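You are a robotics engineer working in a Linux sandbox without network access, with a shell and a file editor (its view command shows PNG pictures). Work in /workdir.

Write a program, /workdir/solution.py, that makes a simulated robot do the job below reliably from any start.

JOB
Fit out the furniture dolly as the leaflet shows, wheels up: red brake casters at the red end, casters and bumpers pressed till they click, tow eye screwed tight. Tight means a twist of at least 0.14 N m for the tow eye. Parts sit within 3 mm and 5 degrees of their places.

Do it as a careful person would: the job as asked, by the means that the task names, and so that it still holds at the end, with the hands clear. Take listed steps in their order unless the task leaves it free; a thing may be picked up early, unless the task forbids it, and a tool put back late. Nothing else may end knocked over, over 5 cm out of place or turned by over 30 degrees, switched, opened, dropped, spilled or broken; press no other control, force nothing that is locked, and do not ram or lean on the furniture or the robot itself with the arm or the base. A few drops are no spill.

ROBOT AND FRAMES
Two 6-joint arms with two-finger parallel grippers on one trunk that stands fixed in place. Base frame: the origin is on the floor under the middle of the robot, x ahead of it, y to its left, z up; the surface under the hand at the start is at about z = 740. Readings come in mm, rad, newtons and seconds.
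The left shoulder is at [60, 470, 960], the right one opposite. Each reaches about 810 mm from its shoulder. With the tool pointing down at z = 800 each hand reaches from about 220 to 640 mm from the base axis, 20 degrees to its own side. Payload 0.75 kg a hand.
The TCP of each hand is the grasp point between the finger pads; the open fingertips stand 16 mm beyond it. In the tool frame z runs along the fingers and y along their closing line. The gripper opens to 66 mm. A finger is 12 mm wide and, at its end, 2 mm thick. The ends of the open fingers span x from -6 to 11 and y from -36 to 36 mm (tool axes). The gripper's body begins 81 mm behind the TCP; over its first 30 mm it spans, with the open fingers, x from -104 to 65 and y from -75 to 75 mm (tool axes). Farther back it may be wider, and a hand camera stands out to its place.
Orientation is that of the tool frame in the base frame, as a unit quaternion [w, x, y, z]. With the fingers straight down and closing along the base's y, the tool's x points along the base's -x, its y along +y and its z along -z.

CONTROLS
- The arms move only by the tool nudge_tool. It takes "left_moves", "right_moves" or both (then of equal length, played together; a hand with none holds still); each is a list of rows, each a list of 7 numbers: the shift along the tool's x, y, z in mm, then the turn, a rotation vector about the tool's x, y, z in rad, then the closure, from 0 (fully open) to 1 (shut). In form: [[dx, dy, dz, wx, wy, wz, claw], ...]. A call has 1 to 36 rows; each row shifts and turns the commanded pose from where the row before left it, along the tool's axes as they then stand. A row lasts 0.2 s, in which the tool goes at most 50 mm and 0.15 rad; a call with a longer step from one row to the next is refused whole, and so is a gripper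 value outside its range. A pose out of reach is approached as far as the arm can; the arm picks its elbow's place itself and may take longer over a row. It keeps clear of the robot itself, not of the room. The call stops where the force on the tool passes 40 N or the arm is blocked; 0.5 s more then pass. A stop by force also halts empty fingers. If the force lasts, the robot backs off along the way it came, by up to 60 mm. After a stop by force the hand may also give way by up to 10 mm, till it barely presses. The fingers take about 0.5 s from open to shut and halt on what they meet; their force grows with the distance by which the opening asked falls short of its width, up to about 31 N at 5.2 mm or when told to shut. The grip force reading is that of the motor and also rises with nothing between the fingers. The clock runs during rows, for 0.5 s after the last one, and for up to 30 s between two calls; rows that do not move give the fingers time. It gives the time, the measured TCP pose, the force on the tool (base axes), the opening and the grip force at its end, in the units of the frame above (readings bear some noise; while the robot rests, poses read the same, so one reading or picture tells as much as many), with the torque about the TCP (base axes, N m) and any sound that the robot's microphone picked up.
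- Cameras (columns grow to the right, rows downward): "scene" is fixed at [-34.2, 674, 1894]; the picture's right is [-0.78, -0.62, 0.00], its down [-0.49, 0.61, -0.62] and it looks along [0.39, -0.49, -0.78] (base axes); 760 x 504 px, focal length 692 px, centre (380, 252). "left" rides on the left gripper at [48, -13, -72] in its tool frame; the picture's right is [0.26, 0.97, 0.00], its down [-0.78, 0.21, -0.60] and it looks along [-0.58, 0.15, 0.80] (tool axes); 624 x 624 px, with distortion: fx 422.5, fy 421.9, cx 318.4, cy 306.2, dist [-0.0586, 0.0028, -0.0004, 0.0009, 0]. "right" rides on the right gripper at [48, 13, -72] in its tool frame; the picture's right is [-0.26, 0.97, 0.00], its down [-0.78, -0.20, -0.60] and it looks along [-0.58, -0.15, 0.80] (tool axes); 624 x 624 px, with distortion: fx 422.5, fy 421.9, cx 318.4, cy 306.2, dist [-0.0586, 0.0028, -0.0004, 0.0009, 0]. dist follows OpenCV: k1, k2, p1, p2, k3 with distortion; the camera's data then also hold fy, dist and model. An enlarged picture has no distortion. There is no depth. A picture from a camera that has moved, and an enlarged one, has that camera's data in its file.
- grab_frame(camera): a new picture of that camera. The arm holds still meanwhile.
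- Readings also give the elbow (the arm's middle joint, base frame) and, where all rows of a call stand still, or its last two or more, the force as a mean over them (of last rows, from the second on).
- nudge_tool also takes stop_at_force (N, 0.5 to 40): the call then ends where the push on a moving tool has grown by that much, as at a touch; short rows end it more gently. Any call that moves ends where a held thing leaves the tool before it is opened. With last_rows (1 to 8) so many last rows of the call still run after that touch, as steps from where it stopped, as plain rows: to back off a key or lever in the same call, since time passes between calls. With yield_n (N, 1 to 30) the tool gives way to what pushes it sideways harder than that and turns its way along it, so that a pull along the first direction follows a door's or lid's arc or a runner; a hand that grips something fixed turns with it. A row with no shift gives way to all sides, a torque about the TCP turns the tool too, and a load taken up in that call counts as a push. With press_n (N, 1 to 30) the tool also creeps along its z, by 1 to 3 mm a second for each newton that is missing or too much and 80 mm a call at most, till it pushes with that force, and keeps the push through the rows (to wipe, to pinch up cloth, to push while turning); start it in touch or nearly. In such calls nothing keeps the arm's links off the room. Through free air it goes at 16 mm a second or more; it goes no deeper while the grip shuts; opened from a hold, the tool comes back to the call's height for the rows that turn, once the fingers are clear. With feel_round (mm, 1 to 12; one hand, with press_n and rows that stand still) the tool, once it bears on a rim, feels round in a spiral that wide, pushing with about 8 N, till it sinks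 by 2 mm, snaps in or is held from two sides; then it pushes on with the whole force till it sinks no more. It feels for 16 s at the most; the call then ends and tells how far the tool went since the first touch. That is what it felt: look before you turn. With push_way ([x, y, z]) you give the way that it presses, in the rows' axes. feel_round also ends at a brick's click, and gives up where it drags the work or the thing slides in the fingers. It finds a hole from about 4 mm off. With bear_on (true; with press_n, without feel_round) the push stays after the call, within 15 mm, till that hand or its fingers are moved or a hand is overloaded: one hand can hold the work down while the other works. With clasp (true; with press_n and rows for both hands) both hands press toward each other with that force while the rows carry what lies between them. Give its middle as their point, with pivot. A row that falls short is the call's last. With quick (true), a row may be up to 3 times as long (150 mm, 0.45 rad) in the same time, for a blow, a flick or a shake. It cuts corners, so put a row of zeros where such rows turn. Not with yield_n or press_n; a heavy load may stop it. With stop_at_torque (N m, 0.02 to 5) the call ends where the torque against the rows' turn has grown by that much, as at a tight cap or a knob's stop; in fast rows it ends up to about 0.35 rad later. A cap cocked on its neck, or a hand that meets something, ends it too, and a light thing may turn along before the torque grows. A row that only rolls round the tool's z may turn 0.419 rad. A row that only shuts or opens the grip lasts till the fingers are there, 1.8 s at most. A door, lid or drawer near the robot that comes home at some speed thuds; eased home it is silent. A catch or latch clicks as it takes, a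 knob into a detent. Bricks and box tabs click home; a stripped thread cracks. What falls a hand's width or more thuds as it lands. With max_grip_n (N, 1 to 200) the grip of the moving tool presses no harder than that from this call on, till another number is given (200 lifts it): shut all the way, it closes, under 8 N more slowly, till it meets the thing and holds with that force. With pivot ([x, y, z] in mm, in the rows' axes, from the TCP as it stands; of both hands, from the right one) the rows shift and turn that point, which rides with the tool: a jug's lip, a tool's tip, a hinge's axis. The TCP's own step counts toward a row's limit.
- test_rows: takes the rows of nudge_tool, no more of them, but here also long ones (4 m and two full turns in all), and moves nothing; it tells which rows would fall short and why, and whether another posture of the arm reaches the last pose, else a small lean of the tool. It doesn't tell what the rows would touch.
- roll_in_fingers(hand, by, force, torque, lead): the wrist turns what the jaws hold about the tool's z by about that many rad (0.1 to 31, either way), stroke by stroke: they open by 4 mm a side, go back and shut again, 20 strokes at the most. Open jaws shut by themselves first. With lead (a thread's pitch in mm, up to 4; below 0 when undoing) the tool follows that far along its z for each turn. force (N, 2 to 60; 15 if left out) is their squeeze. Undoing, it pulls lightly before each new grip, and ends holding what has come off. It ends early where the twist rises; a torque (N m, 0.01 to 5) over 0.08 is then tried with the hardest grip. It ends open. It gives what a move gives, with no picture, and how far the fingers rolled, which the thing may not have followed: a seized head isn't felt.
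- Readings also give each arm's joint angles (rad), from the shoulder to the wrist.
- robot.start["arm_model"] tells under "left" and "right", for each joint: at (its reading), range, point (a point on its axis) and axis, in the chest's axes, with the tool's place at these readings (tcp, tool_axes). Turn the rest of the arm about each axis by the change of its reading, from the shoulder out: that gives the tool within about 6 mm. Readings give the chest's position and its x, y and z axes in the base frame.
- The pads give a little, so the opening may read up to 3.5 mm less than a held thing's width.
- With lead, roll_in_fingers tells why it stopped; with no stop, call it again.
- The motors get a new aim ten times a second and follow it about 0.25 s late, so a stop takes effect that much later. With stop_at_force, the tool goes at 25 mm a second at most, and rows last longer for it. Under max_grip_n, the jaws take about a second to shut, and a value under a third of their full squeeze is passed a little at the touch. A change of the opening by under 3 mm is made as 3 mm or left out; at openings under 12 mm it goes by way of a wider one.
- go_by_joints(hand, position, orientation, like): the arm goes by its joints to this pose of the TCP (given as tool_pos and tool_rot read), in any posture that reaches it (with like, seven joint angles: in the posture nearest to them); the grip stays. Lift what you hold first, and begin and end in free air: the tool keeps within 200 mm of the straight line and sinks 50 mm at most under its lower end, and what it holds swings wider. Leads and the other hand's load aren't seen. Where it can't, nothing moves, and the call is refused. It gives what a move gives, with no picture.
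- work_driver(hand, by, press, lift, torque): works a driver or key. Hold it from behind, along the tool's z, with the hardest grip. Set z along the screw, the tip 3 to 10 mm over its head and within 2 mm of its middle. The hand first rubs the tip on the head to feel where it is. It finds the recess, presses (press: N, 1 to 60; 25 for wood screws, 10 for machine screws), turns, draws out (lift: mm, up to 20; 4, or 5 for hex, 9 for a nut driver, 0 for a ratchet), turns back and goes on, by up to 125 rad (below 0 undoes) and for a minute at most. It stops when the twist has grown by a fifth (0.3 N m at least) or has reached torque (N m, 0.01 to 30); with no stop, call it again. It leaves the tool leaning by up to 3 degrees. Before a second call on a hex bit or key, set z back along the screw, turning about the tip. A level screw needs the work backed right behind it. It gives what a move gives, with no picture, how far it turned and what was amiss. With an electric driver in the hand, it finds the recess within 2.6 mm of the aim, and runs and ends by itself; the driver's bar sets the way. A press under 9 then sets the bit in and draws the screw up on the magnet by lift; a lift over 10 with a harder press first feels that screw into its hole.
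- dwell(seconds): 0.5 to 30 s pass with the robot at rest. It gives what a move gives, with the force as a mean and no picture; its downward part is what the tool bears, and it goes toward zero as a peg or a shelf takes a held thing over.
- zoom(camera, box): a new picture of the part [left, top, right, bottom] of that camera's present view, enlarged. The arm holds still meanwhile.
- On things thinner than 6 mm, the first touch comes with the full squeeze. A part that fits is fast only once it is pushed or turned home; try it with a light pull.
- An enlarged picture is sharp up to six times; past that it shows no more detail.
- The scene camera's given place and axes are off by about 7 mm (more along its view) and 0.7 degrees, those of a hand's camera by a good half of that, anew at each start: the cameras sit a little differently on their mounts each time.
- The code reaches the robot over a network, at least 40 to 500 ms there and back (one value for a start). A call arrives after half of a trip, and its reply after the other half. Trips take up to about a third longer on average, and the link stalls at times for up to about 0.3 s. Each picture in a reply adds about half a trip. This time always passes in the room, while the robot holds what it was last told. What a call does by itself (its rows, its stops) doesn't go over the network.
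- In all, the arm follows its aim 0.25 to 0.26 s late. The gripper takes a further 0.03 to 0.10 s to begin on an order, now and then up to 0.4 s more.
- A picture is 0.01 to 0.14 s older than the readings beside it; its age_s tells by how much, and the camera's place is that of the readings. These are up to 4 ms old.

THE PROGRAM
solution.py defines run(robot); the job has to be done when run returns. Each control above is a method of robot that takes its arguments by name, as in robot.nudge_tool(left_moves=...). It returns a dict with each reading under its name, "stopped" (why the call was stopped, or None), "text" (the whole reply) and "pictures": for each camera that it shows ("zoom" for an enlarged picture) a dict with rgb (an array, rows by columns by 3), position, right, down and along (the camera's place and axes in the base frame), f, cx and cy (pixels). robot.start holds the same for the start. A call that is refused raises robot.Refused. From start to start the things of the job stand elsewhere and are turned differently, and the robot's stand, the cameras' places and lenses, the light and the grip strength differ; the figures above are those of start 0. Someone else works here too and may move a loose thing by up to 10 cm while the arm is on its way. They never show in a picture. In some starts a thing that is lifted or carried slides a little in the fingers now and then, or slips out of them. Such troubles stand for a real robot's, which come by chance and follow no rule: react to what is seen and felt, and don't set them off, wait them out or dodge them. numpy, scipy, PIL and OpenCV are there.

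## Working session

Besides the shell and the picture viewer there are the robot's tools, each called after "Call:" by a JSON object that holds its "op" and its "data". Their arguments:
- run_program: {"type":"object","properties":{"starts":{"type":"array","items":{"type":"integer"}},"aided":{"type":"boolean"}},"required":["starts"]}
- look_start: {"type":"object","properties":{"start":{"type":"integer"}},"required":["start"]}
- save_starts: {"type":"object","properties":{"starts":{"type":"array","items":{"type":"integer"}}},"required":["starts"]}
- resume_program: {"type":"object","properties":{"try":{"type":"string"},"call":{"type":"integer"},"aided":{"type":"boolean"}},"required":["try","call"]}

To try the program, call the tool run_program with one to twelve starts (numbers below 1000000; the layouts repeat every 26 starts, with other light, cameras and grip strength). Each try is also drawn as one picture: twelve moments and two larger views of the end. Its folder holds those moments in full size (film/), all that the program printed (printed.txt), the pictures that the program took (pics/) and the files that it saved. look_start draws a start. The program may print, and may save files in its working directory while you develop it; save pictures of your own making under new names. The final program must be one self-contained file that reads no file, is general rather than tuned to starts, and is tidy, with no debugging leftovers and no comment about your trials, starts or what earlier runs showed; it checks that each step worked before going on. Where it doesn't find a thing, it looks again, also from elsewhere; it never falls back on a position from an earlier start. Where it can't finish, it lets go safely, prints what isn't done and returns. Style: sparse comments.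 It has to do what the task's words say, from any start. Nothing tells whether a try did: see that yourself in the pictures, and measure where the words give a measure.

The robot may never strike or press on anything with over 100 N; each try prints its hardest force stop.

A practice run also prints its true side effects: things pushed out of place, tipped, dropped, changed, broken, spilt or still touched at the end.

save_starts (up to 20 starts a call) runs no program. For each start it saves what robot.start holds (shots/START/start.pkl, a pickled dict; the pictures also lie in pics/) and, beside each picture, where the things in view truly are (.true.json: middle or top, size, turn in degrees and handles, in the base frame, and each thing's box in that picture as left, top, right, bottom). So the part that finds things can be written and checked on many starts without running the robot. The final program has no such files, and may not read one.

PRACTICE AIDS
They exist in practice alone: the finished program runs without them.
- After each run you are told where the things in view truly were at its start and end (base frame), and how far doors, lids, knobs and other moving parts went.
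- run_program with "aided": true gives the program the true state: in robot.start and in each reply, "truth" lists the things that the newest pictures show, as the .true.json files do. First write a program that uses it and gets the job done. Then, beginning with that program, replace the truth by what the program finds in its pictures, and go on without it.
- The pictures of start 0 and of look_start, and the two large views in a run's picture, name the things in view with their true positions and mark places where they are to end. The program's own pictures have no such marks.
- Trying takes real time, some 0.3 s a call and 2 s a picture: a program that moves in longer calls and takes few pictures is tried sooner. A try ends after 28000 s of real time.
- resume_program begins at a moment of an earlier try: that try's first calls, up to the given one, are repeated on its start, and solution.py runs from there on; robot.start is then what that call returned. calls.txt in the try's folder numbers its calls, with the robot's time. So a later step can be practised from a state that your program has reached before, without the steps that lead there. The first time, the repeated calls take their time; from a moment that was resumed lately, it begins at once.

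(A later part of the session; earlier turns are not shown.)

Call:
{"op": "run_program", "data": {"starts": [83,78,86,88,89,80], "aided": true}}

```text
start 83: the program ran to its end; ended at 749 s after 309 calls; force stops 0; side effects: none; picture: runs/020_start83/film.png
truly, at the start (base frame, mm): dolly frame middle [510.0, -75.0, 760.0], turned -90.0 degrees; caster bushing middle [619.0, 266.0, 759.0], turned -1.0 degrees; caster bushing middle [669.0, -92.0, 759.0], turned -169.0 degrees; caster bushing middle [423.0, 204.0, 759.0], turned 22.0 degrees; caster bushing middle [408.0, 145.0, 759.0], turned -1.0 degrees; plain caster middle [572.0, -292.0, 784.0], turned -13.0 degrees; plain caster middle [507.0, -371.0, 756.0], turned -12.0 degrees; brake caster middle [660.0, -312.0, 784.0], turned -13.0 degrees; brake caster middle [618.0, -404.0, 779.0], turned 88.0 degrees; end bumper middle [348.0, -11.0, 753.0], turned -2.0 degrees; end bumper middle [418.0, -335.0, 753.0], turned -165.0 degrees; tow eye middle [636.0, 162.0, 789.0], turned -97.0 degrees; bushing block middle [581.0, 169.0, 757.0], turned -97.0 degrees
truly, at the end (base frame, mm): dolly frame middle [510.0, -75.0, 760.0], turned -90.0 degrees; caster bushing middle [619.0, 266.0, 759.0], turned -1.0 degrees; caster bushing middle [669.0, -92.0, 759.0], turned -169.0 degrees; caster bushing middle [423.0, 204.0, 759.0], turned 22.0 degrees; caster bushing middle [408.0, 145.0, 759.0], turned -1.0 degrees; plain caster middle [572.0, -292.0, 784.0], turned -13.0 degrees; plain caster middle [507.0, -371.0, 756.0], turned -12.0 degrees; brake caster middle [660.0, -312.0, 784.0], turned -13.0 degrees; brake caster middle [618.0, -404.0, 779.0], turned 88.0 degrees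; end bumper middle [510.0, 77.0, 775.0], turned 90.0 degrees; end bumper middle [510.0, -227.0, 775.0], turned -90.0 degrees; tow eye middle [412.0, -50.0, 788.0], turned 63.0 degrees; worn brake middle [380.0, -625.0, 756.0], turned 90.0 degrees; caster wheel middle [512.0, -406.0, 753.0], turned to 0.0 degrees (shut 0.0, open 360.0); scrap tray middle [530.0, -522.0, 754.0], turned -90.0 degrees; tension knob middle [380.0, -720.0, 752.0], turned 90.0 degrees
truly, parts that move: caster wheel turns from 0 (shut) to 360 (open) degrees: 0 at the start, 0 to 0 on the way, 0 at the end; caster wheel turns from 0 (shut) to 360 (open) degrees: 0 at the start, 0 to 0 on the way, 0 at the end; caster wheel turns from 0 (shut) to 360 (open) degrees: 0 at the start, 0 to 0 on the way, 0 at the end; caster wheel turns from 0 (shut) to 360 (open) degrees: 0 at the start, 0 to 0 on the way, 0 at the end; caster wheel turns from 0 (shut) to 360 (open) degrees: 0 at the start, 0 to 0 on the way, 0 at the end
Stopped: no eye is to be found
Not done: the tow eye; a bushing at the plain end; a bushing at the plain end; a bushing at the red end; a bushing at the red end; a plain caster at the plain end; a plain caster at the plain end; a brake caster at the red end; a brake caster at the red end

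start 78: the program ran to its end; ended at 1425 s after 779 calls; force stops 0; side effects: none; picture: runs/020_start78/film.png
truly, at the start (base frame, mm): dolly frame middle [535.0, 15.0, 760.0], turned -1.0 degrees; caster bushing middle [692.0, 365.0, 759.0], turned -130.0 degrees; caster bushing middle [398.0, 342.0, 759.0], turned -112.0 degrees; caster bushing middle [391.0, 172.0, 759.0], turned 13.0 degrees; caster bushing middle [540.0, 183.0, 759.0], turned -171.0 degrees; plain caster middle [455.0, -199.0, 784.0], turned 19.0 degrees; plain caster middle [512.0, -322.0, 756.0], turned 61.0 degrees; brake caster middle [540.0, -170.0, 784.0], turned 19.0 degrees; brake caster middle [562.0, -236.0, 784.0], turned 19.0 degrees; end bumper middle [359.0, 268.0, 753.0], turned -73.0 degrees; end bumper middle [348.0, -181.0, 753.0], turned 22.0 degrees; tow eye middle [579.0, 283.0, 789.0], turned -88.0 degrees; caster wheel middle [466.0, -195.0, 817.0], turned to -0.0 degrees (shut 0.0, open 360.0); caster wheel middle [541.0, -169.0, 817.0], turned to 0.0 degrees (shut 0.0, open 360.0); caster wheel middle [564.0, -236.0, 817.0], turned to 0.0 degrees (shut 0.0, open 360.0); caster block middle [502.0, -220.0, 757.0], turned -71.0 degrees
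truly, at the end (base frame, mm): dolly frame middle [418.0, -53.0, 760.0], turned 19.0 degrees; caster bushing middle [273.0, -15.0, 772.0], turned 83.0 degrees; caster bushing middle [509.0, 66.0, 772.0], turned 51.0 degrees; caster bushing middle [563.0, -90.0, 772.0], turned 160.0 degrees; caster bushing middle [327.0, -171.0, 772.0], turned 175.0 degrees; plain caster middle [272.0, -13.0, 801.0], turned 92.0 degrees; plain caster middle [325.0, -170.0, 801.0], turned 139.0 degrees; brake caster middle [518.0, 74.0, 801.0], turned 42.0 degrees; brake caster middle [571.0, -82.0, 801.0], turned 43.0 degrees; end bumper middle [274.0, -103.0, 775.0], turned -160.0 degrees; end bumper middle [561.0, -3.0, 775.0], turned 19.0 degrees; tow eye middle [445.0, -131.0, 796.0], turned -89.0 degrees; worn brake middle [380.0, -525.0, 756.0], turned 90.0 degrees; tension knob middle [380.0, -620.0, 752.0], turned 90.0 degrees; caster wheel middle [316.0, -163.0, 834.0], turned to 0.3 degrees (shut 0.0, open 360.0); scrap tray middle [530.0, -422.0, 754.0], turned -90.0 degrees
truly, parts that move: caster wheel turns from 0 (shut) to 360 (open) degrees: -0 at the start, -0 to -0 on the way, -0 at the end; caster wheel turns from 0 (shut) to 360 (open) degrees: 0 at the start, 0 to 0 on the way, 0 at the end; caster wheel turns from 0 (shut) to 360 (open) degrees: 0 at the start, 0 to 0 on the way, 0 at the end; caster wheel turns from 0 (shut) to 360 (open) degrees: 0 at the start, 0 to 0.3 on the way, 0.3 at the end; caster wheel turns from 0 (shut) to 360 (open) degrees: 0 at the start, 0 to 0 on the way, 0 at the end; caster wheel turns from 0 (shut) to 360 (open) degrees: 0 at the start, 0 to 0 on the way, 0 at the end; caster wheel turns from 0 (shut) to 360 (open) degrees: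 -0 at the start, -0 to -0 on the way, -0 at the end; caster wheel turns from 0 (shut) to 360 (open) degrees: -0 at the start, -0 to -0 on the way, -0 at the end
The dolly is fitted out.

start 86: the program ran to its end; ended at 904 s after 448 calls; force stops 0; side effects: none; picture: runs/020_start86/film.png
truly, at the start (base frame, mm): dolly frame middle [456.0, 92.0, 760.0], turned -91.0 degrees; caster bushing middle [679.0, 243.0, 759.0], turned 44.0 degrees; caster bushing middle [302.0, 66.0, 759.0], turned 148.0 degrees; caster bushing middle [637.0, 173.0, 759.0], turned -37.0 degrees; caster bushing middle [424.0, 422.0, 759.0], turned 133.0 degrees; plain caster middle [575.0, -134.0, 784.0], turned -19.0 degrees; plain caster middle [552.0, -200.0, 784.0], turned -19.0 degrees; brake caster middle [659.0, -164.0, 784.0], turned -19.0 degrees; brake caster middle [636.0, -230.0, 784.0], turned -19.0 degrees; end bumper middle [337.0, 318.0, 753.0], turned 60.0 degrees; end bumper middle [428.0, -156.0, 753.0], turned 119.0 degrees; tow eye middle [554.0, 329.0, 789.0], turned -92.0 degrees; top hub middle [330.0, -660.0, 756.0], turned 90.0 degrees; new brake middle [440.0, -660.0, 756.0], turned 90.0 degrees; narrow film roll middle [540.0, -660.0, 790.0], turned 90.0 degrees; tension knob middle [330.0, -570.0, 752.0], turned 90.0 degrees
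truly, at the end (base frame, mm): dolly frame middle [346.0, -68.0, 760.0], turned -91.0 degrees; caster bushing middle [266.0, 59.0, 772.0], turned -74.0 degrees; caster bushing middle [426.0, -194.0, 772.0], turned 122.0 degrees; caster bushing middle [431.0, 55.0, 772.0], turned -113.0 degrees; caster bushing middle [262.0, -191.0, 772.0], turned -144.0 degrees; plain caster middle [267.0, 61.0, 801.0], turned 76.0 degrees; plain caster middle [433.0, 57.0, 801.0], turned 53.0 degrees; brake caster middle [249.0, -190.0, 801.0], turned 173.0 degrees; brake caster middle [416.0, -188.0, 801.0], turned 148.0 degrees; end bumper middle [349.0, 84.0, 775.0], turned 89.0 degrees; end bumper middle [343.0, -220.0, 775.0], turned 89.0 degrees; tow eye middle [264.0, -67.0, 796.0], turned -76.0 degrees; worn brake middle [330.0, -475.0, 756.0], turned 90.0 degrees; tension knob middle [330.0, -570.0, 752.0], turned 90.0 degrees; film dispenser stand middle [455.0, -525.0, 817.0], turned -90.0 degrees; caster wheel middle [247.0, -190.0, 834.0], turned to -0.1 degrees (shut 0.0, open 360.0)
truly, parts that move: caster wheel turns from 0 (shut) to 360 (open) degrees: -0 at the start, -0.1 to -0 on the way, -0.1 at the end; caster wheel turns from 0 (shut) to 360 (open) degrees: -0 at the start, -0 to -0 on the way, -0 at the end; caster wheel turns from 0 (shut) to 360 (open) degrees: -0 at the start, -0 to -0 on the way, -0 at the end; caster wheel turns from 0 (shut) to 360 (open) degrees: 0 at the start, 0 to 0 on the way, 0 at the end; caster wheel turns from 0 (shut) to 360 (open) degrees: 0 at the start, 0 to 0 on the way, 0 at the end; caster wheel turns from 0 (shut) to 360 (open) degrees: -0 at the start, -0 to -0 on the way, -0 at the end; caster wheel turns from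 0 (shut) to 360 (open) degrees: -0 at the start, -0 to -0 on the way, -0 at the end; caster wheel turns from 0 (shut) to 360 (open) degrees: -0 at the start, -0 to -0 on the way, -0 at the end
The dolly is fitted out.

start 88: the program ran to its end; ended at 1416 s after 706 calls; force stops 17, the hardest at 53 N; side effects: none; picture: runs/020_start88/film.png
truly, at the start (base frame, mm): dolly frame middle [534.0, -16.0, 760.0], turned 96.0 degrees; caster bushing middle [387.0, 260.0, 759.0], turned 99.0 degrees; caster bushing middle [330.0, 246.0, 759.0], turned 154.0 degrees; caster bushing middle [368.0, 67.0, 759.0], turned -98.0 degrees; caster bushing middle [278.0, 231.0, 759.0], turned 0.0 degrees; plain caster middle [487.0, -244.0, 784.0], turned 5.0 degrees; plain caster middle [488.0, -378.0, 756.0], turned -107.0 degrees; brake caster middle [576.0, -236.0, 784.0], turned 5.0 degrees; brake caster middle [582.0, -306.0, 784.0], turned 5.0 degrees; end bumper middle [331.0, 159.0, 753.0], turned 180.0 degrees; end bumper middle [329.0, -251.0, 753.0], turned -21.0 degrees; tow eye middle [586.0, 239.0, 789.0], turned -99.0 degrees; caster wheel middle [498.0, -243.0, 817.0], turned to -0.0 degrees (shut 0.0, open 360.0); bushing block middle [532.0, 249.0, 757.0], turned -99.0 degrees; caster wheel middle [578.0, -236.0, 817.0], turned to 0.0 degrees (shut 0.0, open 360.0); caster block middle [527.0, -276.0, 757.0], turned -85.0 degrees
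truly, at the end (base frame, mm): dolly frame middle [534.0, -15.0, 760.0], turned 96.0 degrees; caster bushing middle [387.0, 260.0, 759.0], turned 99.0 degrees; caster bushing middle [330.0, 246.0, 759.0], turned 154.0 degrees; caster bushing middle [368.0, 67.0, 759.0], turned -98.0 degrees; caster bushing middle [278.0, 231.0, 759.0], turned 0.0 degrees; plain caster middle [502.0, -240.0, 784.0], turned -2.0 degrees; plain caster middle [488.0, -378.0, 756.0], turned -107.0 degrees; brake caster middle [591.0, -242.0, 784.0], turned -2.0 degrees; brake caster middle [589.0, -312.0, 784.0], turned -2.0 degrees; end bumper middle [517.0, 136.0, 775.0], turned -83.0 degrees; end bumper middle [381.0, -481.0, 767.0], turned 103.0 degrees; tow eye middle [586.0, 239.0, 789.0], turned -99.0 degrees; worn brake middle [330.0, -575.0, 756.0], turned 90.0 degrees; caster wheel middle [453.0, -380.0, 753.0], turned to 0.0 degrees (shut 0.0, open 360.0); scrap tray middle [484.0, -474.0, 754.0], turned -91.0 degrees; tension knob middle [330.0, -670.0, 752.0], turned 90.0 degrees
truly, parts that move: caster wheel turns from 0 (shut) to 360 (open) degrees: -0 at the start, -0 to -0 on the way, -0 at the end; caster wheel turns from 0 (shut) to 360 (open) degrees: 0 at the start, 0 to 0 on the way, 0 at the end; caster wheel turns from 0 (shut) to 360 (open) degrees: 0 at the start, 0 to 0 on the way, 0 at the end; caster wheel turns from 0 (shut) to 360 (open) degrees: 0 at the start, 0 to 0 on the way, 0 at the end; caster wheel turns from 0 (shut) to 360 (open) degrees: 0 at the start, 0 to 0 on the way, 0 at the end; caster wheel turns from 0 (shut) to 360 (open) degrees: 0 at the start, 0 to 0 on the way, 0 at the end; caster wheel turns from 0 (shut) to 360 (open) degrees: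 0 at the start, 0 to 0 on the way, 0 at the end; caster wheel turns from 0 (shut) to 360 (open) degrees: 0 at the start, 0 to 0 on the way, 0 at the end
Stopped: no bumper is to be found
Not done: the bumper at the plain end; the tow eye; a bushing at the plain end; a bushing at the plain end; a bushing at the red end; a bushing at the red end; a plain caster at the plain end; a plain caster at the plain end; a brake caster at the red end; a brake caster at the red end

start 89: the program ran to its end; ended at 1963 s after 1125 calls; force stops 5, the hardest at 40 N; side effects: none; picture: runs/020_start89/film.png
truly, at the start (base frame, mm): dolly frame middle [440.0, 101.0, 760.0], turned -89.0 degrees; caster bushing middle [587.0, 273.0, 759.0], turned 166.0 degrees; caster bushing middle [360.0, 329.0, 759.0], turned -71.0 degrees; caster bushing middle [448.0, 302.0, 759.0], turned 104.0 degrees; caster bushing middle [528.0, 304.0, 759.0], turned -39.0 degrees; plain caster middle [443.0, -105.0, 784.0], turned 0.0 degrees; plain caster middle [348.0, -207.0, 756.0], turned 92.0 degrees; brake caster middle [532.0, -105.0, 784.0], turned 0.0 degrees; brake caster middle [623.0, -245.0, 754.0], turned -41.0 degrees; end bumper middle [351.0, 419.0, 753.0], turned 17.0 degrees; end bumper middle [312.0, -144.0, 753.0], turned -98.0 degrees; tow eye middle [541.0, 408.0, 789.0], turned -89.0 degrees; caster wheel middle [454.0, -105.0, 817.0], turned to -0.0 degrees (shut 0.0, open 360.0); caster wheel middle [534.0, -105.0, 817.0], turned to 0.0 degrees (shut 0.0, open 360.0); bushing block middle [486.0, 408.0, 757.0], turned -89.0 degrees; caster block middle [480.0, -140.0, 757.0], turned -90.0 degrees
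truly, at the end (base frame, mm): dolly frame middle [334.0, 152.0, 760.0], turned -89.0 degrees; caster bushing middle [587.0, 273.0, 759.0], turned 166.0 degrees; caster bushing middle [353.0, 360.0, 751.0], turned -136.0 degrees; caster bushing middle [408.0, 410.0, 765.0], turned -54.0 degrees; caster bushing middle [529.0, 301.0, 759.0], turned -38.0 degrees; plain caster middle [443.0, -105.0, 784.0], turned 0.0 degrees; plain caster middle [348.0, -207.0, 756.0], turned 92.0 degrees; brake caster middle [532.0, -105.0, 784.0], turned 0.0 degrees; end bumper middle [331.0, 304.0, 775.0], turned 91.0 degrees; end bumper middle [338.0, 1.0, 775.0], turned 91.0 degrees; tow eye middle [252.0, 150.0, 796.0], turned -89.0 degrees; worn brake middle [330.0, -425.0, 756.0], turned 90.0 degrees; tension knob middle [330.0, -520.0, 752.0], turned 90.0 degrees; top hub middle [330.0, -610.0, 756.0], turned 90.0 degrees; film dispenser stand middle [455.0, -475.0, 817.0], turned -90.0 degrees; bushing block middle [469.0, 393.0, 757.0], turned -77.0 degrees
truly, parts that move: caster wheel turns from 0 (shut) to 360 (open) degrees: -0 at the start, -0 to -0 on the way, -0 at the end; caster wheel turns from 0 (shut) to 360 (open) degrees: 0 at the start, 0 to 0 on the way, 0 at the end; caster wheel turns from 0 (shut) to 360 (open) degrees: 0 at the start, 0 to 0 on the way, 0 at the end; caster wheel turns from 0 (shut) to 360 (open) degrees: -0 at the start, -0 to -0 on the way, -0 at the end; caster wheel turns from 0 (shut) to 360 (open) degrees: 0 at the start, 0 to 0 on the way, 0 at the end
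Not done: a bushing at the plain end; a bushing at the plain end; a bushing at the red end; a bushing at the red end; a plain caster at the plain end; a plain caster at the plain end; a brake caster at the red end; a brake caster at the red end

start 80: the program ran to its end; ended at 1342 s after 632 calls; force stops 0; side effects: none; picture: runs/020_start80/film.png
truly, at the start (base frame, mm): dolly frame middle [422.0, 86.0, 760.0], turned -177.0 degrees; caster bushing middle [437.0, 366.0, 759.0], turned -158.0 degrees; caster bushing middle [648.0, 304.0, 759.0], turned -112.0 degrees; caster bushing middle [649.0, 238.0, 759.0], turned 66.0 degrees; caster bushing middle [384.0, -74.0, 759.0], turned 34.0 degrees; plain caster middle [414.0, -226.0, 784.0], turned 6.0 degrees; plain caster middle [421.0, -296.0, 784.0], turned 6.0 degrees; brake caster middle [525.0, -120.0, 754.0], turned 28.0 degrees; brake caster middle [546.0, -297.0, 755.0], turned 109.0 degrees; end bumper middle [351.0, 333.0, 753.0], turned 40.0 degrees; end bumper middle [353.0, -138.0, 753.0], turned -93.0 degrees; tow eye middle [545.0, 284.0, 789.0], turned -90.0 degrees; caster wheel middle [425.0, -225.0, 817.0], turned to 0.0 degrees (shut 0.0, open 360.0); caster wheel middle [433.0, -295.0, 817.0], turned to -0.0 degrees (shut 0.0, open 360.0); bushing block middle [490.0, 285.0, 757.0], turned -90.0 degrees; caster wheel middle [542.0, -148.0, 754.0], turned to -0.0 degrees (shut 0.0, open 360.0)
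truly, at the end (base frame, mm): dolly frame middle [421.0, 88.0, 760.0], turned -178.0 degrees; caster bushing middle [548.0, 10.0, 772.0], turned 67.0 degrees; caster bushing middle [543.0, 175.0, 772.0], turned -123.0 degrees; caster bushing middle [293.0, 167.0, 772.0], turned -144.0 degrees; caster bushing middle [299.0, 2.0, 772.0], turned 39.0 degrees; plain caster middle [551.0, 11.0, 801.0], turned 38.0 degrees; plain caster middle [546.0, 175.0, 801.0], turned 13.0 degrees; brake caster middle [299.0, 177.0, 801.0], turned 62.0 degrees; brake caster middle [309.0, -5.0, 801.0], turned -35.0 degrees; end bumper middle [573.0, 93.0, 775.0], turned 2.0 degrees; end bumper middle [269.0, 83.0, 775.0], turned 2.0 degrees; tow eye middle [418.0, 170.0, 796.0], turned -78.0 degrees; worn brake middle [330.0, -525.0, 756.0], turned 90.0 degrees; tension knob middle [330.0, -620.0, 752.0], turned 90.0 degrees; scrap tray middle [480.0, -422.0, 754.0], turned -90.0 degrees; caster wheel middle [300.0, 179.0, 834.0], turned to 84.1 degrees (shut 0.0, open 360.0)
truly, parts that move: caster wheel turns from 0 (shut) to 360 (open) degrees: 0 at the start, 0 to 0 on the way, 0 at the end; caster wheel turns from 0 (shut) to 360 (open) degrees: -0 at the start, -0 to -0 on the way, -0 at the end; caster wheel turns from 0 (shut) to 360 (open) degrees: -0 at the start, -0 to 0.5 on the way, 0.5 at the end; caster wheel turns from 0 (shut) to 360 (open) degrees: 0 at the start, 0 to 84.3 on the way, 84.1 at the end; caster wheel turns from 0 (shut) to 360 (open) degrees: -0 at the start, -0 to -0 on the way, -0 at the end; caster wheel turns from 0 (shut) to 360 (open) degrees: -0 at the start, -0 to -0 on the way, -0 at the end; caster wheel turns from 0 (shut) to 360 (open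) degrees: 0 at the start, 0 to 0 on the way, 0 at the end; caster wheel turns from 0 (shut) to 360 (open) degrees: -0 at the start, -0 to -0 on the way, -0 at the end
The dolly is fitted out.
```

```bash
cd /workdir
python tools/brief.py 020_start88 | head -120
```

```text
--- 020_start88
frame (372,-36,0|96/0) edges 178.5 337.5 missing ['bushing'] cpu 123
100+31 bumper [-152,0] c0.4 T rg !approach place for a part is! scene_views lay_down 
131+33 bumper [-152,0] c0.4 T rg !approach place for a part is! scene_views lay_down 
164+31 bumper [-152,0] c0.4 T rg !approach place for a part is! scene_views lay_down 
195+29 bumper [-152,0] c0.4 T rg !approach place for a part is! scene_views lay_down 
224+33 bumper [-152,0] c0.4 T rg !approach place for a part is! scene_views lay_down 
257+29 bumper [-152,0] c0.4 T rg !approach place for a part is! scene_views lay_down 
286+31 bumper [-152,0] c0.4 T rg !approach place for a part is! scene_views lay_down 
317+179 bumper [-152,0] c0.4 T rg STOP:he force on the tool passed it STOP:he force on the tool passed it STOP:he force on the tool passed it STOP:he force on the tool passed it STOP:he force on the tool passed it STOP:he force on the tool passed it STOP:he force on the tool passed it STOP:he force on the tool passed it STOP:he force on the tool passed it STOP:he force on the tool passed it STOP:he force on the tool passed it STOP:he force on the tool passed it STOP:he force on the tool passed it !enter bumper does not go into! lay_down STOP:the force on the tool passed i !set_down stopped in row 33 (right hand):! !lay_down bumper cannot be put down! lay_down STOP:he force on the tool passed it !set_down stopped in row 5 (right hand):! STOP:he force on the tool passed it STOP:he force on the tool passed it stir13
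496+4 bumper [-152,0] c3.2 T !take bumper is not where it! 
500+81 bumper scene_views T lg !approach place for a part is! scene_views lay_down 
581+26 bumper [152,0] c0.1 T lg 
607+99 bumper scene_views scene_views 
END cpu 291 t=1416
```

```bash
cd /workdir; cat src/d_arm.py src/e_body.py
```

```text
# ---------------------------------------------------------------- one arm

JOINTS = [0, 1, 3, 4, 5, 6]
OPENING = 66.0
STIFFNESS = vec(70, 220, 250, 50, 60, 10)           # N m per rad
LAG_RISING = vec(-3, -15, -7, -3, -4, -3) / 1000    # reading less aim, of a joint that has just moved that way
LAG_FALLING = vec(3, 27, 5, 3, 4, 4) / 1000
SLACK = vec(1, 2, 2, 2, 2, 4) / 1000                # smaller moves of a joint are not tried
LONGEST = 600.0                                     # from the shoulder to the wrist


def stretch_cost(span):
    return (np.maximum(span - 555, 0) / 30) ** 2


class Arm:
    """Kinematics and readings of one arm. Poses are true ones, by the calibration, unless called read."""

    def __init__(self, name, start):
        model, self.name = start["arm_model"][name], name
        self.limits = np.array(model["range"])[JOINTS]
        self.points = np.array(model["point"])[JOINTS] + start["chest position"]
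        self.axes, self.rest = unit(np.array(model["axis"])[JOINTS]), np.array(model["at"])[JOINTS]
        self.end = Pose(np.add(model["tcp"], start["chest position"]), Rotation.from_matrix(np.array(model["tool_axes"]).T).as_matrix())
        self.points, self.axes, self.end = self.chain(np.zeros(6))
        self.rest = np.zeros(6)
        self.shoulder = self.points[1]
        self.signs = np.sign(self.axes[:, 1] + self.axes[:, 2])
        upper = self.points[2] - self.shoulder
        self.upper, self.crook = norm(upper), math.atan2(upper[0], upper[2])
        self.fore, self.hand = norm(self.points[4] - self.points[2]), norm(self.end.p - self.points[4])
        self.errors = np.zeros(15)   # joint offsets, shift of the stand, shift and turn of the camera
        self.claw = 0.0
        self.read(start)
        self.lose_aim()
        self.given_mount = self.read_pose.inv() @ Picture(start["pictures"][name]).given

    def chain(self, q):
        moved, points, axes = Pose(), [], []
        for point, axis, angle in zip(self.points, self.axes, q - self.rest):
            points.append(moved @ point)
            axes.append(moved.R @ axis)
            moved = moved @ Pose().turned(turn(axis * angle), point)
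        return np.array(points), np.array(axes), moved @ self.end

    def forward(self, q):
        return self.chain(q)[2]

    def jacobian(self, q, point=None):
        points, axes, tool = self.chain(q)
        return np.vstack([np.cross(axes, (tool.p if point is None else point) - points).T, axes.T])

    def tool_at(self, q, errors=None):
        errors = self.errors if errors is None else errors
        return self.forward(q + errors[:6]).moved(errors[6:9])

    def mount(self, errors=None):
        errors = self.errors if errors is None else errors
        return self.given_mount @ Pose(errors[9:12], turn(errors[12:]))

    @property
    def tool(self):
        return self.tool_at(self.q)

    def shapes(self, q, opening):
        """The hand and the long links, roughly, as (solids, pose) pairs."""
        points, axes, tool = self.chain(q + self.errors[:6])
        scene = [(hand_shapes(opening), tool.moved(self.errors[6:9]))]
        for a, b in ((points[1], points[2]), (points[2], points[4])):
            way = unit(b - a)
            link = box((-45, norm(b - a) + 30), (-52, 52), (-45, 45), "finger")
            scene.append(([link], Pose(a, np.stack([way, axes[1], np.cross(way, axes[1])], 1))))
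        return scene

    def angles(self, R, p):
        """Joint readings, elbow up, for tool poses, and how far each wrist lies from the shoulder."""
        x, y, z = np.moveaxis(p - self.hand * R[..., 2] - self.shoulder - self.errors[6:9], -1, 0)
        span, azimuth = np.sqrt(x * x + y * y + z * z), np.arctan2(y, x)
        reached = np.minimum(span, self.upper + self.fore - 1.5)
        bend = np.arccos(np.clip((reached ** 2 - self.upper ** 2 - self.fore ** 2) / (2 * self.upper * self.fore), -1, 1))
        lean = np.arctan2(np.hypot(x, y), z) - np.arctan2(self.fore * np.sin(bend), self.upper + self.fore * np.cos(bend))
        rest = np.swapaxes(turns(EZ, azimuth) @ turns(EY, lean + bend), -1, -2) @ R
        q = np.stack([azimuth, lean - self.crook, bend + self.crook, np.arctan2(rest[..., 1, 2], rest[..., 0, 2]),
                      np.arccos(np.clip(rest[..., 2, 2], -1, 1)), np.arctan2(rest[..., 2, 1], -rest[..., 2, 0])], -1)
        return q * self.signs - self.errors[:6], span

    def solve(self, pose):
        """Joint readings for a pose, or for the nearest that the arm gets to it."""
        return np.clip(self.angles(pose.R, pose.p)[0], self.limits[:, 0] + 0.03, self.limits[:, 1] - 0.03)

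    def strain(self, R, p):
        """How awkward tool poses are for the arm; infinite beyond its reach."""
        q, span = self.angles(R, p)
        room = np.minimum(q - self.limits[:, 0], self.limits[:, 1] - q).min(-1)
        cost = stretch_cost(span) + (np.maximum(25 * DEG - q[..., 4], 0) / (12 * DEG)) ** 2
        cost += (q[..., 3] / (100 * DEG)) ** 4 + (np.maximum(0.45 - room, 0) * 3) ** 2
        return np.where((span > 190) & (span < LONGEST) & (room > 0.1) & (q[..., 4] > 10 * DEG), cost, np.inf)

    def read(self, reply):
        w, x, y, z = reply[self.name + "_tool_rot"]
        self.q = np.array(reply[self.name + "_joint angles"])[JOINTS]
        self.settle_on(Pose(reply[self.name + "_tool_pos"], Rotation.from_quat([x, y, z, w]).as_matrix()))
        self.opening = reply[self.name + "_grip_width"]
        self.force = np.array(reply.get(self.name + "_mean force", reply[self.name + "_contact_force"]))
        self.torque = np.array(reply[self.name + "_torque"])

    def settle_on(self, read_pose):
        """Sharpen the rounded joint readings with a reading of the tool's pose."""
        weights = vec(1, 1, 1, 200, 200, 200)
        J = self.jacobian(self.q) * weights[:, None]
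        miss = gap(read_pose, self.forward(self.q)) * weights
        self.q = self.q + np.linalg.solve(J.T @ J + 400 * np.eye(6), J.T @ miss)
        self.read_pose = read_pose

    def line(self, q_from, q_to):
        """Joint readings along a straight line of the TCP, a row apart."""
        a, b = self.tool_at(q_from), self.tool_at(q_to)
        sweep = np.abs(q_to - q_from)
        steps = math.ceil(max(norm(b.p - a.p) / 28, norm(rotvec(b.R @ a.R.T)) / 0.13, sweep.max() / 0.16, 1))
        path = []
        for share in np.arange(1, steps) / steps:
            blend = q_from + share * (q_to - q_from)
            path.append(self.solve(Pose(a.p + share * (b.p - a.p), self.tool_at(blend).R)))
        return path + [q_to]

    def lose_aim(self):
        self.aim, self.push, self.run, self.doubt = self.q.copy(), np.zeros(6), np.zeros(6), 20.0

    def rows(self, path, force=None, point=None):
        """Rows that lead the soft joints along a path of readings and then push with a force at a point."""
        aims, at = [self.aim + self.push], self.q
        self.run = np.zeros(6)
        self.doubt += 0.12 + (np.abs(path[-1] - at).max() / 0.15) ** 2
        self.push = np.zeros(6) if force is None else self.jacobian(self.q, point)[:3].T @ force / 1000 / STIFFNESS
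        for q in path:
            step = np.where(np.abs(q - at) > SLACK, q - at, 0)
            self.aim = np.where(step != 0, q - np.where(step > 0, LAG_RISING, LAG_FALLING), self.aim)
            self.run = step + self.run * (self.run * step >= 0)
            at = at + step
            aims.append(self.aim + self.push)
        return self.rows_through(aims)

    def relaxed(self):
        """Rows that bring the aim back to where the joints bear on nothing."""
        before = self.aim + self.push
        self.aim, self.push, self.run = self.q - (LAG_RISING + LAG_FALLING) / 2, np.zeros(6), np.zeros(6)
        return self.rows_through(np.linspace(before, self.aim, 3))

    def rows_through(self, aims):
        poses, rows = [self.forward(q) for q in aims], []
        for a, b in zip(poses, poses[1:]):
            parts = math.ceil(max(norm(b.p - a.p) / 48, norm(rotvec(a.R.T @ b.R)) / 0.145, 1))
            for k in range(parts):
                step = a.toward(b, k / parts).inv() @ a.toward(b, (k + 1) / parts)
                rows.append([*map(float, step.p), *map(float, rotvec(step.R)), float(self.claw)])
        return rows

    def twist(self, angle):
        """A row that turns the aim about the tool's z, whether or not the tool has followed so far."""
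        self.aim[5] += angle * self.signs[5]
        return [[0.0] * 5 + [angle, float(self.claw)]]

    @property
    def roll(self):
        return self.q[5] * self.signs[5]

    @property
    def stride(self):
        """How far the aim may be lowered at a time without pressing hard on what is met."""
        return np.clip(3.5 * np.sum(self.jacobian(self.q)[2] ** 2 / STIFFNESS) / 1000, 3, 6)

    def rolled(self, angle, sink=0.0):
        """Joint readings, a row apart, for a turn about the tool's z."""
        start = self.solve(self.tool.moved(-EZ * sink)) if sink else self.q
        return [start + np.eye(6)[5] * self.signs[5] * part for part in np.linspace(0, angle, 1 + math.ceil(abs(angle) / 0.14))[1:]]

    def rested_freely(self):
        """After a move through free air the readings tell where the aim lies, but for the scatter of each move."""
        lag, trust = self.q - self.aim, self.doubt / (self.doubt + 1)
        edge = np.where(self.run > 0, LAG_RISING, LAG_FALLING)
        self.aim = self.aim + trust * (lag - np.where(np.abs(self.run) > 3 * SLACK, edge, np.clip(lag, LAG_RISING, LAG_FALLING)))
        self.doubt = trust

    def still(self, count):
        return [[0.0] * 6 + [float(self.claw)]] * count


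# ---------------------------------------------------------------- both arms, the cameras and their calibration

def downward(yaw, tilt=0.0):
    """Fingers down with the camera looking along `yaw`; a tilt swings the fingers that way too."""
    return turn(EZ * yaw) @ turn(-EY * tilt) @ np.diag([-1.0, 1.0, -1.0])


def outline_mask(picture, scene, margin):
    mask = np.zeros(picture.hidden.shape, np.uint8)
    for solids, pose in scene:
        for solid in solids:
            ends = picture.pose.inv() @ pose @ solid.ends
            seen = (ends[:, :1] + np.linspace(0, 1, 9)[:, None] * (ends[:, 1:] - ends[:, :1])).reshape(-1, 3)
            seen = seen[np.all(np.abs(seen[:, :2]) < 1.5 * seen[:, 2:], 1)]
            if len(seen) > 2:
                cv2.fillConvexPoly(mask, cv2.convexHull(np.rint(picture.pixels(seen)).astype(np.int32)), 1)
    return cv2.dilate(mask, np.ones((2 * margin + 1,) * 2, np.uint8)) > 0


def colour_cast(picture):
    """Gains that make the picture's plain grey surfaces grey."""
    rgb = picture.rgb[::4, ::4].reshape(-1, 3)
    rgb = rgb[(rgb.min(1) > 60) & (rgb.max(1) < 245)]
    gains = np.ones(3)
    for width in (0.3, 0.15, 0.08):
        tint = rgb * gains / (rgb * gains).mean(1, keepdims=True)
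        plain = np.ptp(tint, axis=1) < width
        if plain.sum() > 300:
            gains /= np.median(tint[plain], 0)
    return gains.astype(np.float32)


class Trouble(Exception):
    """A step did not go as it should."""


class Body:
    ARM_DOUBT = np.r_[vec(0.8, 1, 1.2, 2.5, 2.5, 2.5) * DEG, [6] * 3, 3, 3, 7, [0.3 * DEG] * 3]
    SCENE_DOUBT = np.r_[5, 5, 9, [0.5 * DEG] * 3]
    FRAME_DOUBT = vec(60, 60, 15 * DEG)
    SLOTS = {"left": slice(0, 15), "right": slice(15, 30), "scene": slice(30, 36), "frame": slice(36, 39)}

    def __init__(self, robot):
        self.robot = robot
        self.arms = {name: Arm(name, robot.start) for name in HANDS}
        self.state = np.zeros(39)
        self.cov = np.diag(np.r_[self.ARM_DOUBT, self.ARM_DOUBT, self.SCENE_DOUBT, self.FRAME_DOUBT] ** 2)
        for name, arm in self.arms.items():
            arm.errors = self.state[self.SLOTS[name]]
        self.first_pictures = robot.start["pictures"]
        self.gains = {name: colour_cast(Picture(data)) for name, data in self.first_pictures.items()}
        self.clicks = 0

    @property
    def frame(self):
        return flat(*self.state[self.SLOTS["frame"]])

    def reset_frame(self, pose, shift, spin):
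        slot = self.SLOTS["frame"]
        self.state[slot] = (*pose.p[:2], pose.yaw)
        self.cov[slot], self.cov[:, slot] = 0, 0
        self.cov[slot, slot] = np.diag(vec(shift, shift, spin * DEG) ** 2)

    def doubt_frame(self, shift, spin):
        slot = self.SLOTS["frame"]
        self.cov[slot, slot] += np.diag(vec(shift, shift, spin * DEG) ** 2)

    def doubt_arm(self, arm, shift):
        """The readings are off by a little more or less in each posture."""
        slot = np.arange(len(self.state))[self.SLOTS[arm.name]][6:9]
        self.cov[slot, slot] += shift ** 2

    def call(self, control, **arguments):
        reply = getattr(self.robot, control)(**arguments)
        if "left_tool_pos" in reply:
            for arm in self.arms.values():
                arm.read(reply)
        self.clicks += "snap" in str(reply.get("heard"))
        return reply

    def play(self, moves, **options):
        """Play rows for one arm or both; gives the reason if they were stopped."""
        count = max(map(len, moves.values()))
        for first in range(0, count, 36):
            rows = {arm.name + "_moves": (rows + arm.still(count - len(rows)))[first:first + 36] for arm, rows in moves.items()}
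            stopped = self.call("nudge_tool", **rows, **options)["stopped"]
            if stopped:
                for arm in moves:
                    arm.lose_aim()
                return stopped

    def follow(self, routes):
        """Lead arms in straight lines through poses, pausing at the corners."""
        moves = {}
        for arm, poses in routes.items():
            path = [arm.q]
            for pose in poses:
                line = arm.line(path[-1], arm.solve(pose))
                path += line + line[-1:]
            moves[arm] = arm.rows(path[1:])
        stopped = self.play(moves)
        if stopped:
            raise Trouble(stopped)
        for arm in routes:
            arm.rested_freely()

    def trim(self, arm, pose, point=(0, 0, 12), sideways=0.8, upright=1.5, tries=4):
        """Work off what is left between the tool and a pose nearby, as seen at a point that rides with the tool."""
        for attempt in range(tries + 1):
            at = arm.tool @ point
            miss = np.r_[pose @ point - at, gap(pose, arm.tool)[3:]]
            if norm(miss[:2]) < sideways and abs(miss[2]) < upright and norm(miss[3:]) < 1.2 * DEG:
                return True
            if attempt < tries:
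                weights = vec(1, 1, 0.8 / upright, 35, 35, 35)
                J = arm.jacobian(arm.q, at) * weights[:, None]
                options = []
                for used in ([0, 1, 2, 3, 4, 5], [0, 2, 3, 4, 5], [0, 3, 4, 5], [3, 4, 5]):
                    step = np.zeros(6)
                    step[used] = np.linalg.solve(J[:, used].T @ J[:, used] + 30 * np.eye(len(used)), J[:, used].T @ (miss * weights))
                    options.append((norm(J @ step - miss * weights) ** 2 + 0.35 * len(used), step))
                self.play({arm: arm.rows([arm.q + min(options, key=lambda option: option[0])[1]]) + arm.still(1)})
                arm.rested_freely()
        return False

    def grip(self, opening, *arms):
        """Set the fingers; an opening of 0 grips. Before they let go, the push is taken off."""
        moves = {}
        for arm in arms:
            moves[arm] = arm.relaxed() + arm.still(2) if arm.claw == 1 and opening else []
            arm.claw = max(1 - opening / OPENING, 0)
            moves[arm] += arm.still(3)
        self.play(moves)

    def camera_pose(self, picture, state):
        errors = state[self.SLOTS[picture.camera]]
        if picture.camera == "scene":
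            return picture.given @ Pose(errors[:3], turn(errors[3:]))
        arm = self.arms[picture.camera]
        return arm.tool_at(picture.q, errors) @ arm.mount(errors)

    def develop(self, camera, data):
        picture = Picture(data)
        picture.camera = camera
        picture.rgb *= self.gains[camera]
        if camera != "scene":
            picture.q, picture.opening = self.arms[camera].q, self.arms[camera].opening
        picture.postures = {name: (arm.q, arm.opening) for name, arm in self.arms.items()}
        self.aim(picture)
        return picture

    def aim(self, picture):
        """Give a picture its camera's pose by the present calibration."""
        picture.pose = self.camera_pose(picture, self.state)
        if picture.camera != "scene":
            picture.tool = picture.pose @ self.arms[picture.camera].mount().inv()
            hand = finger_shapes(picture.opening) + carriage_shapes(picture.opening + 10)
            picture.hidden = outline_mask(picture, [(hand, picture.tool)], 4)
        else:
            picture.hidden = np.zeros_like(picture.hidden)
        for name, (q, opening) in picture.postures.items():
            if name != picture.camera:
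                picture.hidden |= outline_mask(picture, self.arms[name].shapes(q, opening), 3)

    def photo(self, camera, box=None):
        if box is None:
            return self.develop(camera, self.call("grab_frame", camera=camera)["pictures"][camera])
        return self.develop(camera, self.call("zoom", camera=camera, box=[int(v) for v in box])["pictures"]["zoom"])

    def learn(self, picture, fit, placed, noise):
        """Kalman update from a fit of something whose pose follows from the state."""
        def miss(state):
            return gap(picture.pose @ self.camera_pose(picture, state).inv() @ placed(state), fit.pose)

        information = np.linalg.solve(4 * np.eye(6) + fit.information @ noise, fit.information)
        before, state = self.state.copy(), self.state.copy()
        for _ in range(2):
            left = miss(state)
            H = np.stack([(miss(state + 1e-5 * e) - left) / 1e-5 for e in np.eye(len(state))], 1)
            gain = self.cov @ H.T @ np.linalg.solve(np.eye(6) + information @ H @ self.cov @ H.T, information)
            innovation = H @ (state - before) - left
            state = before + gain @ innovation
        surprise = innovation @ np.linalg.solve(np.eye(6) + information @ H @ self.cov @ H.T, information) @ innovation
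        return state, self.cov - gain @ H @ self.cov, surprise

    def accept(self, state, cov):
        self.state[:], self.cov = state, (cov + cov.T) / 2

    def calibrate_mount(self, picture):
        """Find how the camera sits on its mount from the open fingers that it sees."""
        arm, slot = self.arms[picture.camera], self.SLOTS[picture.camera]
        picture.rgb = np.maximum(picture.rgb, 0.45 * np.percentile(picture.rgb, 85))
        picture.hidden[:] = False
        picture.hidden[440:] = True
        cov = about(spread((4, 4, 8), 0.3, axes=picture.pose.R), picture.tool.p - picture.pose.p)
        guesses = [picture.tool.moved(picture.pose.R[:, 2] * depth) for depth in range(-20, 21, 5)]
        fit = locate(picture, finger_shapes(picture.opening), guesses, cov, 66, tries=4)
        if fit.score > 0.4:
            self.accept(*self.learn(picture, fit, lambda state: arm.tool_at(picture.q, state[slot]), spread(0.3, 1.0))[:2])
        self.aim(picture)
        return fit
```

```bash
cd /workdir; ls -la --time-style=full-iso runs/020_start8[0389]/{trace.txt,film.png,calls.txt} runs/020_start78/{trace.txt,film.png} /tmp/src_020/a_geom.py; ls -la --time-style=full-iso runs/020_start89/ | head -20; cat exp/trace.py
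```

```text
-rw-r--r-- 1 agent agent    5189 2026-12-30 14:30:41.624209138 +0000 /tmp/src_020/a_geom.py
-rw-r--r-- 1 agent agent 1447128 1970-01-01 00:00:00.000000000 +0000 runs/020_start78/film.png
-rw-r--r-- 1 agent agent   89807 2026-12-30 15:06:18.494036296 +0000 runs/020_start78/trace.txt
-rw-r--r-- 1 agent agent   14527 1970-01-01 00:00:00.000000000 +0000 runs/020_start80/calls.txt
-rw-r--r-- 1 agent agent 1395017 1970-01-01 00:00:00.000000000 +0000 runs/020_start80/film.png
-rw-r--r-- 1 agent agent   79486 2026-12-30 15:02:33.018026786 +0000 runs/020_start80/trace.txt
-rw-r--r-- 1 agent agent    6884 1970-01-01 00:00:00.000000000 +0000 runs/020_start83/calls.txt
-rw-r--r-- 1 agent agent 1421309 1970-01-01 00:00:00.000000000 +0000 runs/020_start83/film.png
-rw-r--r-- 1 agent agent   37731 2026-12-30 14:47:34.905988905 +0000 runs/020_start83/trace.txt
-rw-r--r-- 1 agent agent   16036 1970-01-01 00:00:00.000000000 +0000 runs/020_start88/calls.txt
-rw-r--r-- 1 agent agent 1504610 1970-01-01 00:00:00.000000000 +0000 runs/020_start88/film.png
-rw-r--r-- 1 agent agent   88177 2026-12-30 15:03:08.602028287 +0000 runs/020_start88/trace.txt
-rw-r--r-- 1 agent agent   26091 1970-01-01 00:00:00.000000000 +0000 runs/020_start89/calls.txt
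-rw-r--r-- 1 agent agent 1369071 1970-01-01 00:00:00.000000000 +0000 runs/020_start89/film.png
-rw-r--r-- 1 agent agent  112753 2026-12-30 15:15:45.054060193 +0000 runs/020_start89/trace.txt
total 129628
drwxr-xr-x  4 agent agent    4096 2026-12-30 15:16:29.386062063 +0000 .
drwxr-xr-x 69 agent agent    4096 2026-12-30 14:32:06.925949765 +0000 ..
-rw-r--r--  1 agent agent   26091 1970-01-01 00:00:00.000000000 +0000 calls.txt
drwxr-xr-x  2 agent agent    4096 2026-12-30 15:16:29.310062060 +0000 film
-rw-r--r--  1 agent agent 1369071 1970-01-01 00:00:00.000000000 +0000 film.png
-rw-r--r--  1 agent agent 3939049 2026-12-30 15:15:45.054060193 +0000 log.pkl
drwxr-xr-x  2 agent agent   20480 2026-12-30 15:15:29.498658174 +0000 pics
-rw-r--r--  1 agent agent     245 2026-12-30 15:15:45.054060193 +0000 printed.txt
-rw-r--r--  1 agent agent  148047 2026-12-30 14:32:06.594013773 +0000 solution.py
-rw-r--r--  1 agent agent 4632499 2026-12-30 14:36:06.358706526 +0000 state0042.pkl
-rw-r--r--  1 agent agent 4632504 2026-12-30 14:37:37.981963728 +0000 state0066.pkl
-rw-r--r--  1 agent agent 4632504 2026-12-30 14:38:36.513966197 +0000 state0084.pkl
-rw-r--r--  1 agent agent 4632509 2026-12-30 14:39:33.553968603 +0000 state0109.pkl
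-rw-r--r--  1 agent agent 4632514 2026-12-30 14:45:34.321983819 +0000 state0208.pkl
-rw-r--r--  1 agent agent 4632515 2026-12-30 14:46:38.121986510 +0000 state0236.pkl
-rw-r--r--  1 agent agent 4632807 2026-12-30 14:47:37.569989018 +0000 state0264.pkl
-rw-r--r--  1 agent agent 4632514 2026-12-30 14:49:41.217994233 +0000 state0325.pkl
-rw-r--r--  1 agent agent 4632514 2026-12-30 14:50:53.241997271 +0000 state0359.pkl
-rw-r--r--  1 agent agent 4632514 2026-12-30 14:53:23.674003616 +0000 state0431.pkl


# ================================================================ development only
import pickle, time as _time, os, traceback, json
np.set_printoptions(precision=1, suppress=True, linewidth=220)
cv2.setNumThreads(1)
class Spy:
    def __init__(s, robot):
        s.robot, s.start, s.Refused, s.n, s.t, s.truth = robot, robot.start, robot.Refused, 0, 0, {}
        s.note('start', {}, robot.start)
    def note(s, name, kw, r):
        d = {k: v for k, v in r.items() if k not in ('pictures', 'text')}
        d['pics'] = {k: {a: b for a, b in v.items() if a != 'rgb'} for k, v in r.get('pictures', {}).items()}
        with open('log.pkl', 'ab') as f: pickle.dump((name, kw, d), f)
        s.t = r.get('t', s.t)
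        if r.get('heard'): LOG('  HEARD', r['heard'])
        if r.get('stopped'): LOG('  STOPPED', r['stopped'][:90])
        if 'truth' in r and r.get('pictures'): s.truth = r['truth']
    def __getattr__(s, name):
        def f(**kw):
            r = getattr(s.robot, name)(**kw); s.n += 1; s.note(name, kw, r)
            return r
        return f
SPY = None; DEPTH = [0]
def LOG(*a):
    with open('trace.txt', 'a') as f: print('%4d %4.0f' % ((SPY.n, SPY.t) if SPY else (0, 0)), ' ' * DEPTH[0], *a, file=f)
def brief(x):
    if isinstance(x, Pose): return '(%.0f,%.0f,%.0f|%.0f/%.0f)' % (*x.p[:2], x.p[2] - TABLE, x.yaw / DEG, tilt_of(x.R) / DEG)
    if isinstance(x, Hole): return brief(x.pose)
    if isinstance(x, Thing): return x.kind + brief(x.pose)
    if isinstance(x, Arm): return x.name[0].upper()
    if isinstance(x, Seat): return 'seat%s' % x.point[:2].astype(int).tolist()
    if isinstance(x, Grip): return 'grip%.0f' % (math.atan2(-x.tool.R[2, 0], -x.tool.R[2, 2]) / DEG)
    if isinstance(x, Shift): return brief(x.path[0]) + '->' + brief(x.path[-1]) + str([brief(g.tool) for g in x.grips.values()])
    if isinstance(x, (float, np.floating)): return '%.1f' % x
    if isinstance(x, (str, int, bool, np.bool_, np.ndarray)) or x is None: return str(x)
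    if isinstance(x, tuple): return '(' + ' '.join(map(brief, x)) + ')'
    return ''
def traced(cls, name, before=True):
    f = getattr(cls, name)
    def g(*a, **k):
        text = name + ' ' + ' '.join(filter(None, map(brief, a[1:])))
        if before: LOG(text)
        DEPTH[0] += 1
        try: r = f(*a, **k)
        except (Trouble, Slid) as e:
            DEPTH[0] -= 1
            if not getattr(e, 'told', 0): LOG('!!', type(e).__name__, name, str(e)[:80]); e.told = 1
            raise
        DEPTH[0] -= 1
        if r is not None or not before: LOG(name if before else text, '=', brief(r))
        return r
    setattr(cls, name, g)
for _n in 'take set_down stand_in approach screw_on enter press_home drop_in screw_in tighten hand_over slide_frame wriggle lay_down survey scene_views shift_frame empty_hands'.split(): traced(Job, _n)
for _n in 'cheapest sits find_frame see_eye_in wind'.split(): traced(Job, _n, False)
for _n in ('first', 'next'): traced(Route, _n, False)
_NAME = {id(v): k for k, v in SHAPES.items()}
_TRUE = {'frame': ('dolly frame', (0, 0, 20)), 'bushing': ('caster bushing', (0, 0, -9)), 'bumper': ('end bumper', (0, 0, 13)), 'eye': ('tow eye', (0, 0, 14.5)),
         'plain caster': ('plain caster', (2.5, 0, 10)), 'brake caster': ('brake caster', (12, 0, 10)), 'tray': ('scrap tray', (0, 0, 14)),
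         'bushing block': ('bushing block', (0, 0, 17)), 'caster block': ('caster block', (0, 0, 17))}
def true_miss(kind, pose):
    T = [t for t in SPY.truth if t['name'] == _TRUE[kind][0]]; c = pose @ _TRUE[kind][1]
    if not T: return ''
    t = min(T, key=lambda t: norm(c - t['centre']))
    return 'true%s/%s' % (np.round(t['centre'] - c).astype(int).tolist(), t.get('tilt', 0))
_locate = locate; FITS = []
def locate(picture, solids, guesses, *a, **k):
    fit = _locate(picture, solids, guesses, *a, **k); kind = _NAME.get(id(solids))
    if kind: mark(picture, kind, fit, guesses[0])
    return fit
def mark(picture, kind, fit, guess):
        g = gap(fit.pose, guess); solids = SHAPES[kind]
        LOG('.', kind, '%.2f/%d' % (fit.score, fit.count), 'moved', g[:3], '%.0fdeg' % (norm(g[3:]) / DEG), true_miss(kind, fit.pose))
        picture.__dict__.setdefault('marks', []).append(np.rint(Edges(picture, solids, fit.pose, (), 6.0).pixels).astype(int))
        img = np.clip(picture.rgb, 0, 255).astype(np.uint8)
        for m, marks in enumerate(picture.marks):
            for x, y in marks: img[max(y, 0):y + 2, max(x, 0):x + 2] = ((0, 255, 0), (0, 200, 255), (255, 0, 255))[m % 3]
        cv2.imwrite('v%04d.jpg' % picture.__dict__.setdefault('number', SPY.n), img[..., ::-1], [cv2.IMWRITE_JPEG_QUALITY, 80])
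_find_eye = find_eye
def find_eye(picture, guesses, play, others, cov=None):
    fit = _find_eye(picture, guesses, play, others, cov)
    if picture.camera != 'scene' and fit.score > .5 or len(guesses) in (1, 9, 69): mark(picture, 'eye', fit, guesses[len(guesses) // 2])
    return fit
_lower = Job.lower
def tip_text(self, arm, goal):
    tip = -EZ * TIP[self.carried(arm.name).kind]; held = self.held_pose(arm); out = unit((goal.p - arm.shoulder) * (1, 1, 0)); d = held @ tip - goal @ tip
    return 'rad %.1f tan %.1f h %.1f %.1fdeg F %s open %.1f' % (d @ out, d @ np.cross(EZ, out), self.height_over(arm, goal), norm(gap(held, goal)[3:5]) / DEG, arm.force, arm.opening)
def lower(self, arm, goal, height, force=0.0, rise=0.0):
    h = _lower(self, arm, goal, height, force, rise)
    LOG('lower to %.1f f%.0f:' % (height, force), tip_text(self, arm, goal)); return h
Job.lower = lower
_stir = Job.stir
def stir(self, arm, goal):
    h = _stir(self, arm, goal)
    LOG('stir:', tip_text(self, arm, goal)); return h
_push_along = Job.push_along
def push_along(self, arm, goal, path, force):
    q = arm.q; h = _push_along(self, arm, goal, path, force)
    if abs(q[5] - arm.q[5]) > .2: LOG('turned:', tip_text(self, arm, goal))
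    return h
Job.push_along = push_along
Job.stir = stir
_trim = Body.trim
def trim(self, arm, pose, point=(0, 0, 12), **k):
    n = SPY.n; m0 = pose @ point - arm.tool @ point; r = _trim(self, arm, pose, point, **k)
    LOG('trim', SPY.n - n, m0, '->', pose @ point - arm.tool @ point); return r
Body.trim = trim
_grip = Body.grip
def grip(self, opening, *arms):
    _grip(self, opening, *arms)
    if not opening: LOG('grip', [a.opening for a in arms])
Body.grip = grip
_survey = Job.survey
def survey(self):
    _survey(self); w = self.world
    LOG('frame', brief(self.body.frame), 'edges', w.front, w.left, 'missing', w.missing(WANTED), 'cpu %.0f' % _time.process_time())
    for t in w.things: LOG('  ', brief(t))
    for a in self.arms.values(): LOG(a.name, a.errors[:6] / DEG, a.errors[6:12], a.errors[12:] / DEG)
Job.survey = survey
class _P(pickle.Pickler):
    def persistent_id(s, o):
        if isinstance(o, Spy): return 'robot'
        if isinstance(o, type) and globals().get(o.__name__) is o and o.__module__.startswith(('<', '__main__', 'solution')): return o.__name__
def load_state(name, robot):
    u = type('U', (pickle.Unpickler,), {'persistent_load': lambda s, k: robot if k == 'robot' else globals()[k]})
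    return u(open(name, 'rb')).load()
_fill = Job.fill_one
def fill_one(self, step):
    LOG('=== fill', step[0].kind, 'cpu %.0f' % _time.process_time())
    with open('state%04d.pkl' % SPY.n, 'wb') as f: _P(f).dump(self)
    if step[0].kind == STOP_AT: raise SystemExit
    _fill(self, step)
Job.fill_one = fill_one
_run, _Job, STOP_AT, RESUME = run, Job, None, None
def run(robot):
    global SPY, Job
    SPY = Spy(robot)
    if RESUME:
        job = load_state(RESUME, SPY); SPY.n = int(RESUME[-8:-4])
        for h, arm in job.arms.items(): arm.errors = job.body.state[Body.SLOTS[h]]
        job.survey = lambda: None; Job = lambda robot: job
        _P.persistent_id = (lambda f: lambda s, o: '_Job' if o is _Job else 'none' if o is job.survey else f(s, o))(_P.persistent_id)
    try: _run(SPY)
    except SystemExit: pass
    except Exception: LOG(traceback.format_exc()); raise
    LOG('END cpu %.0f' % _time.process_time())
none = None
```

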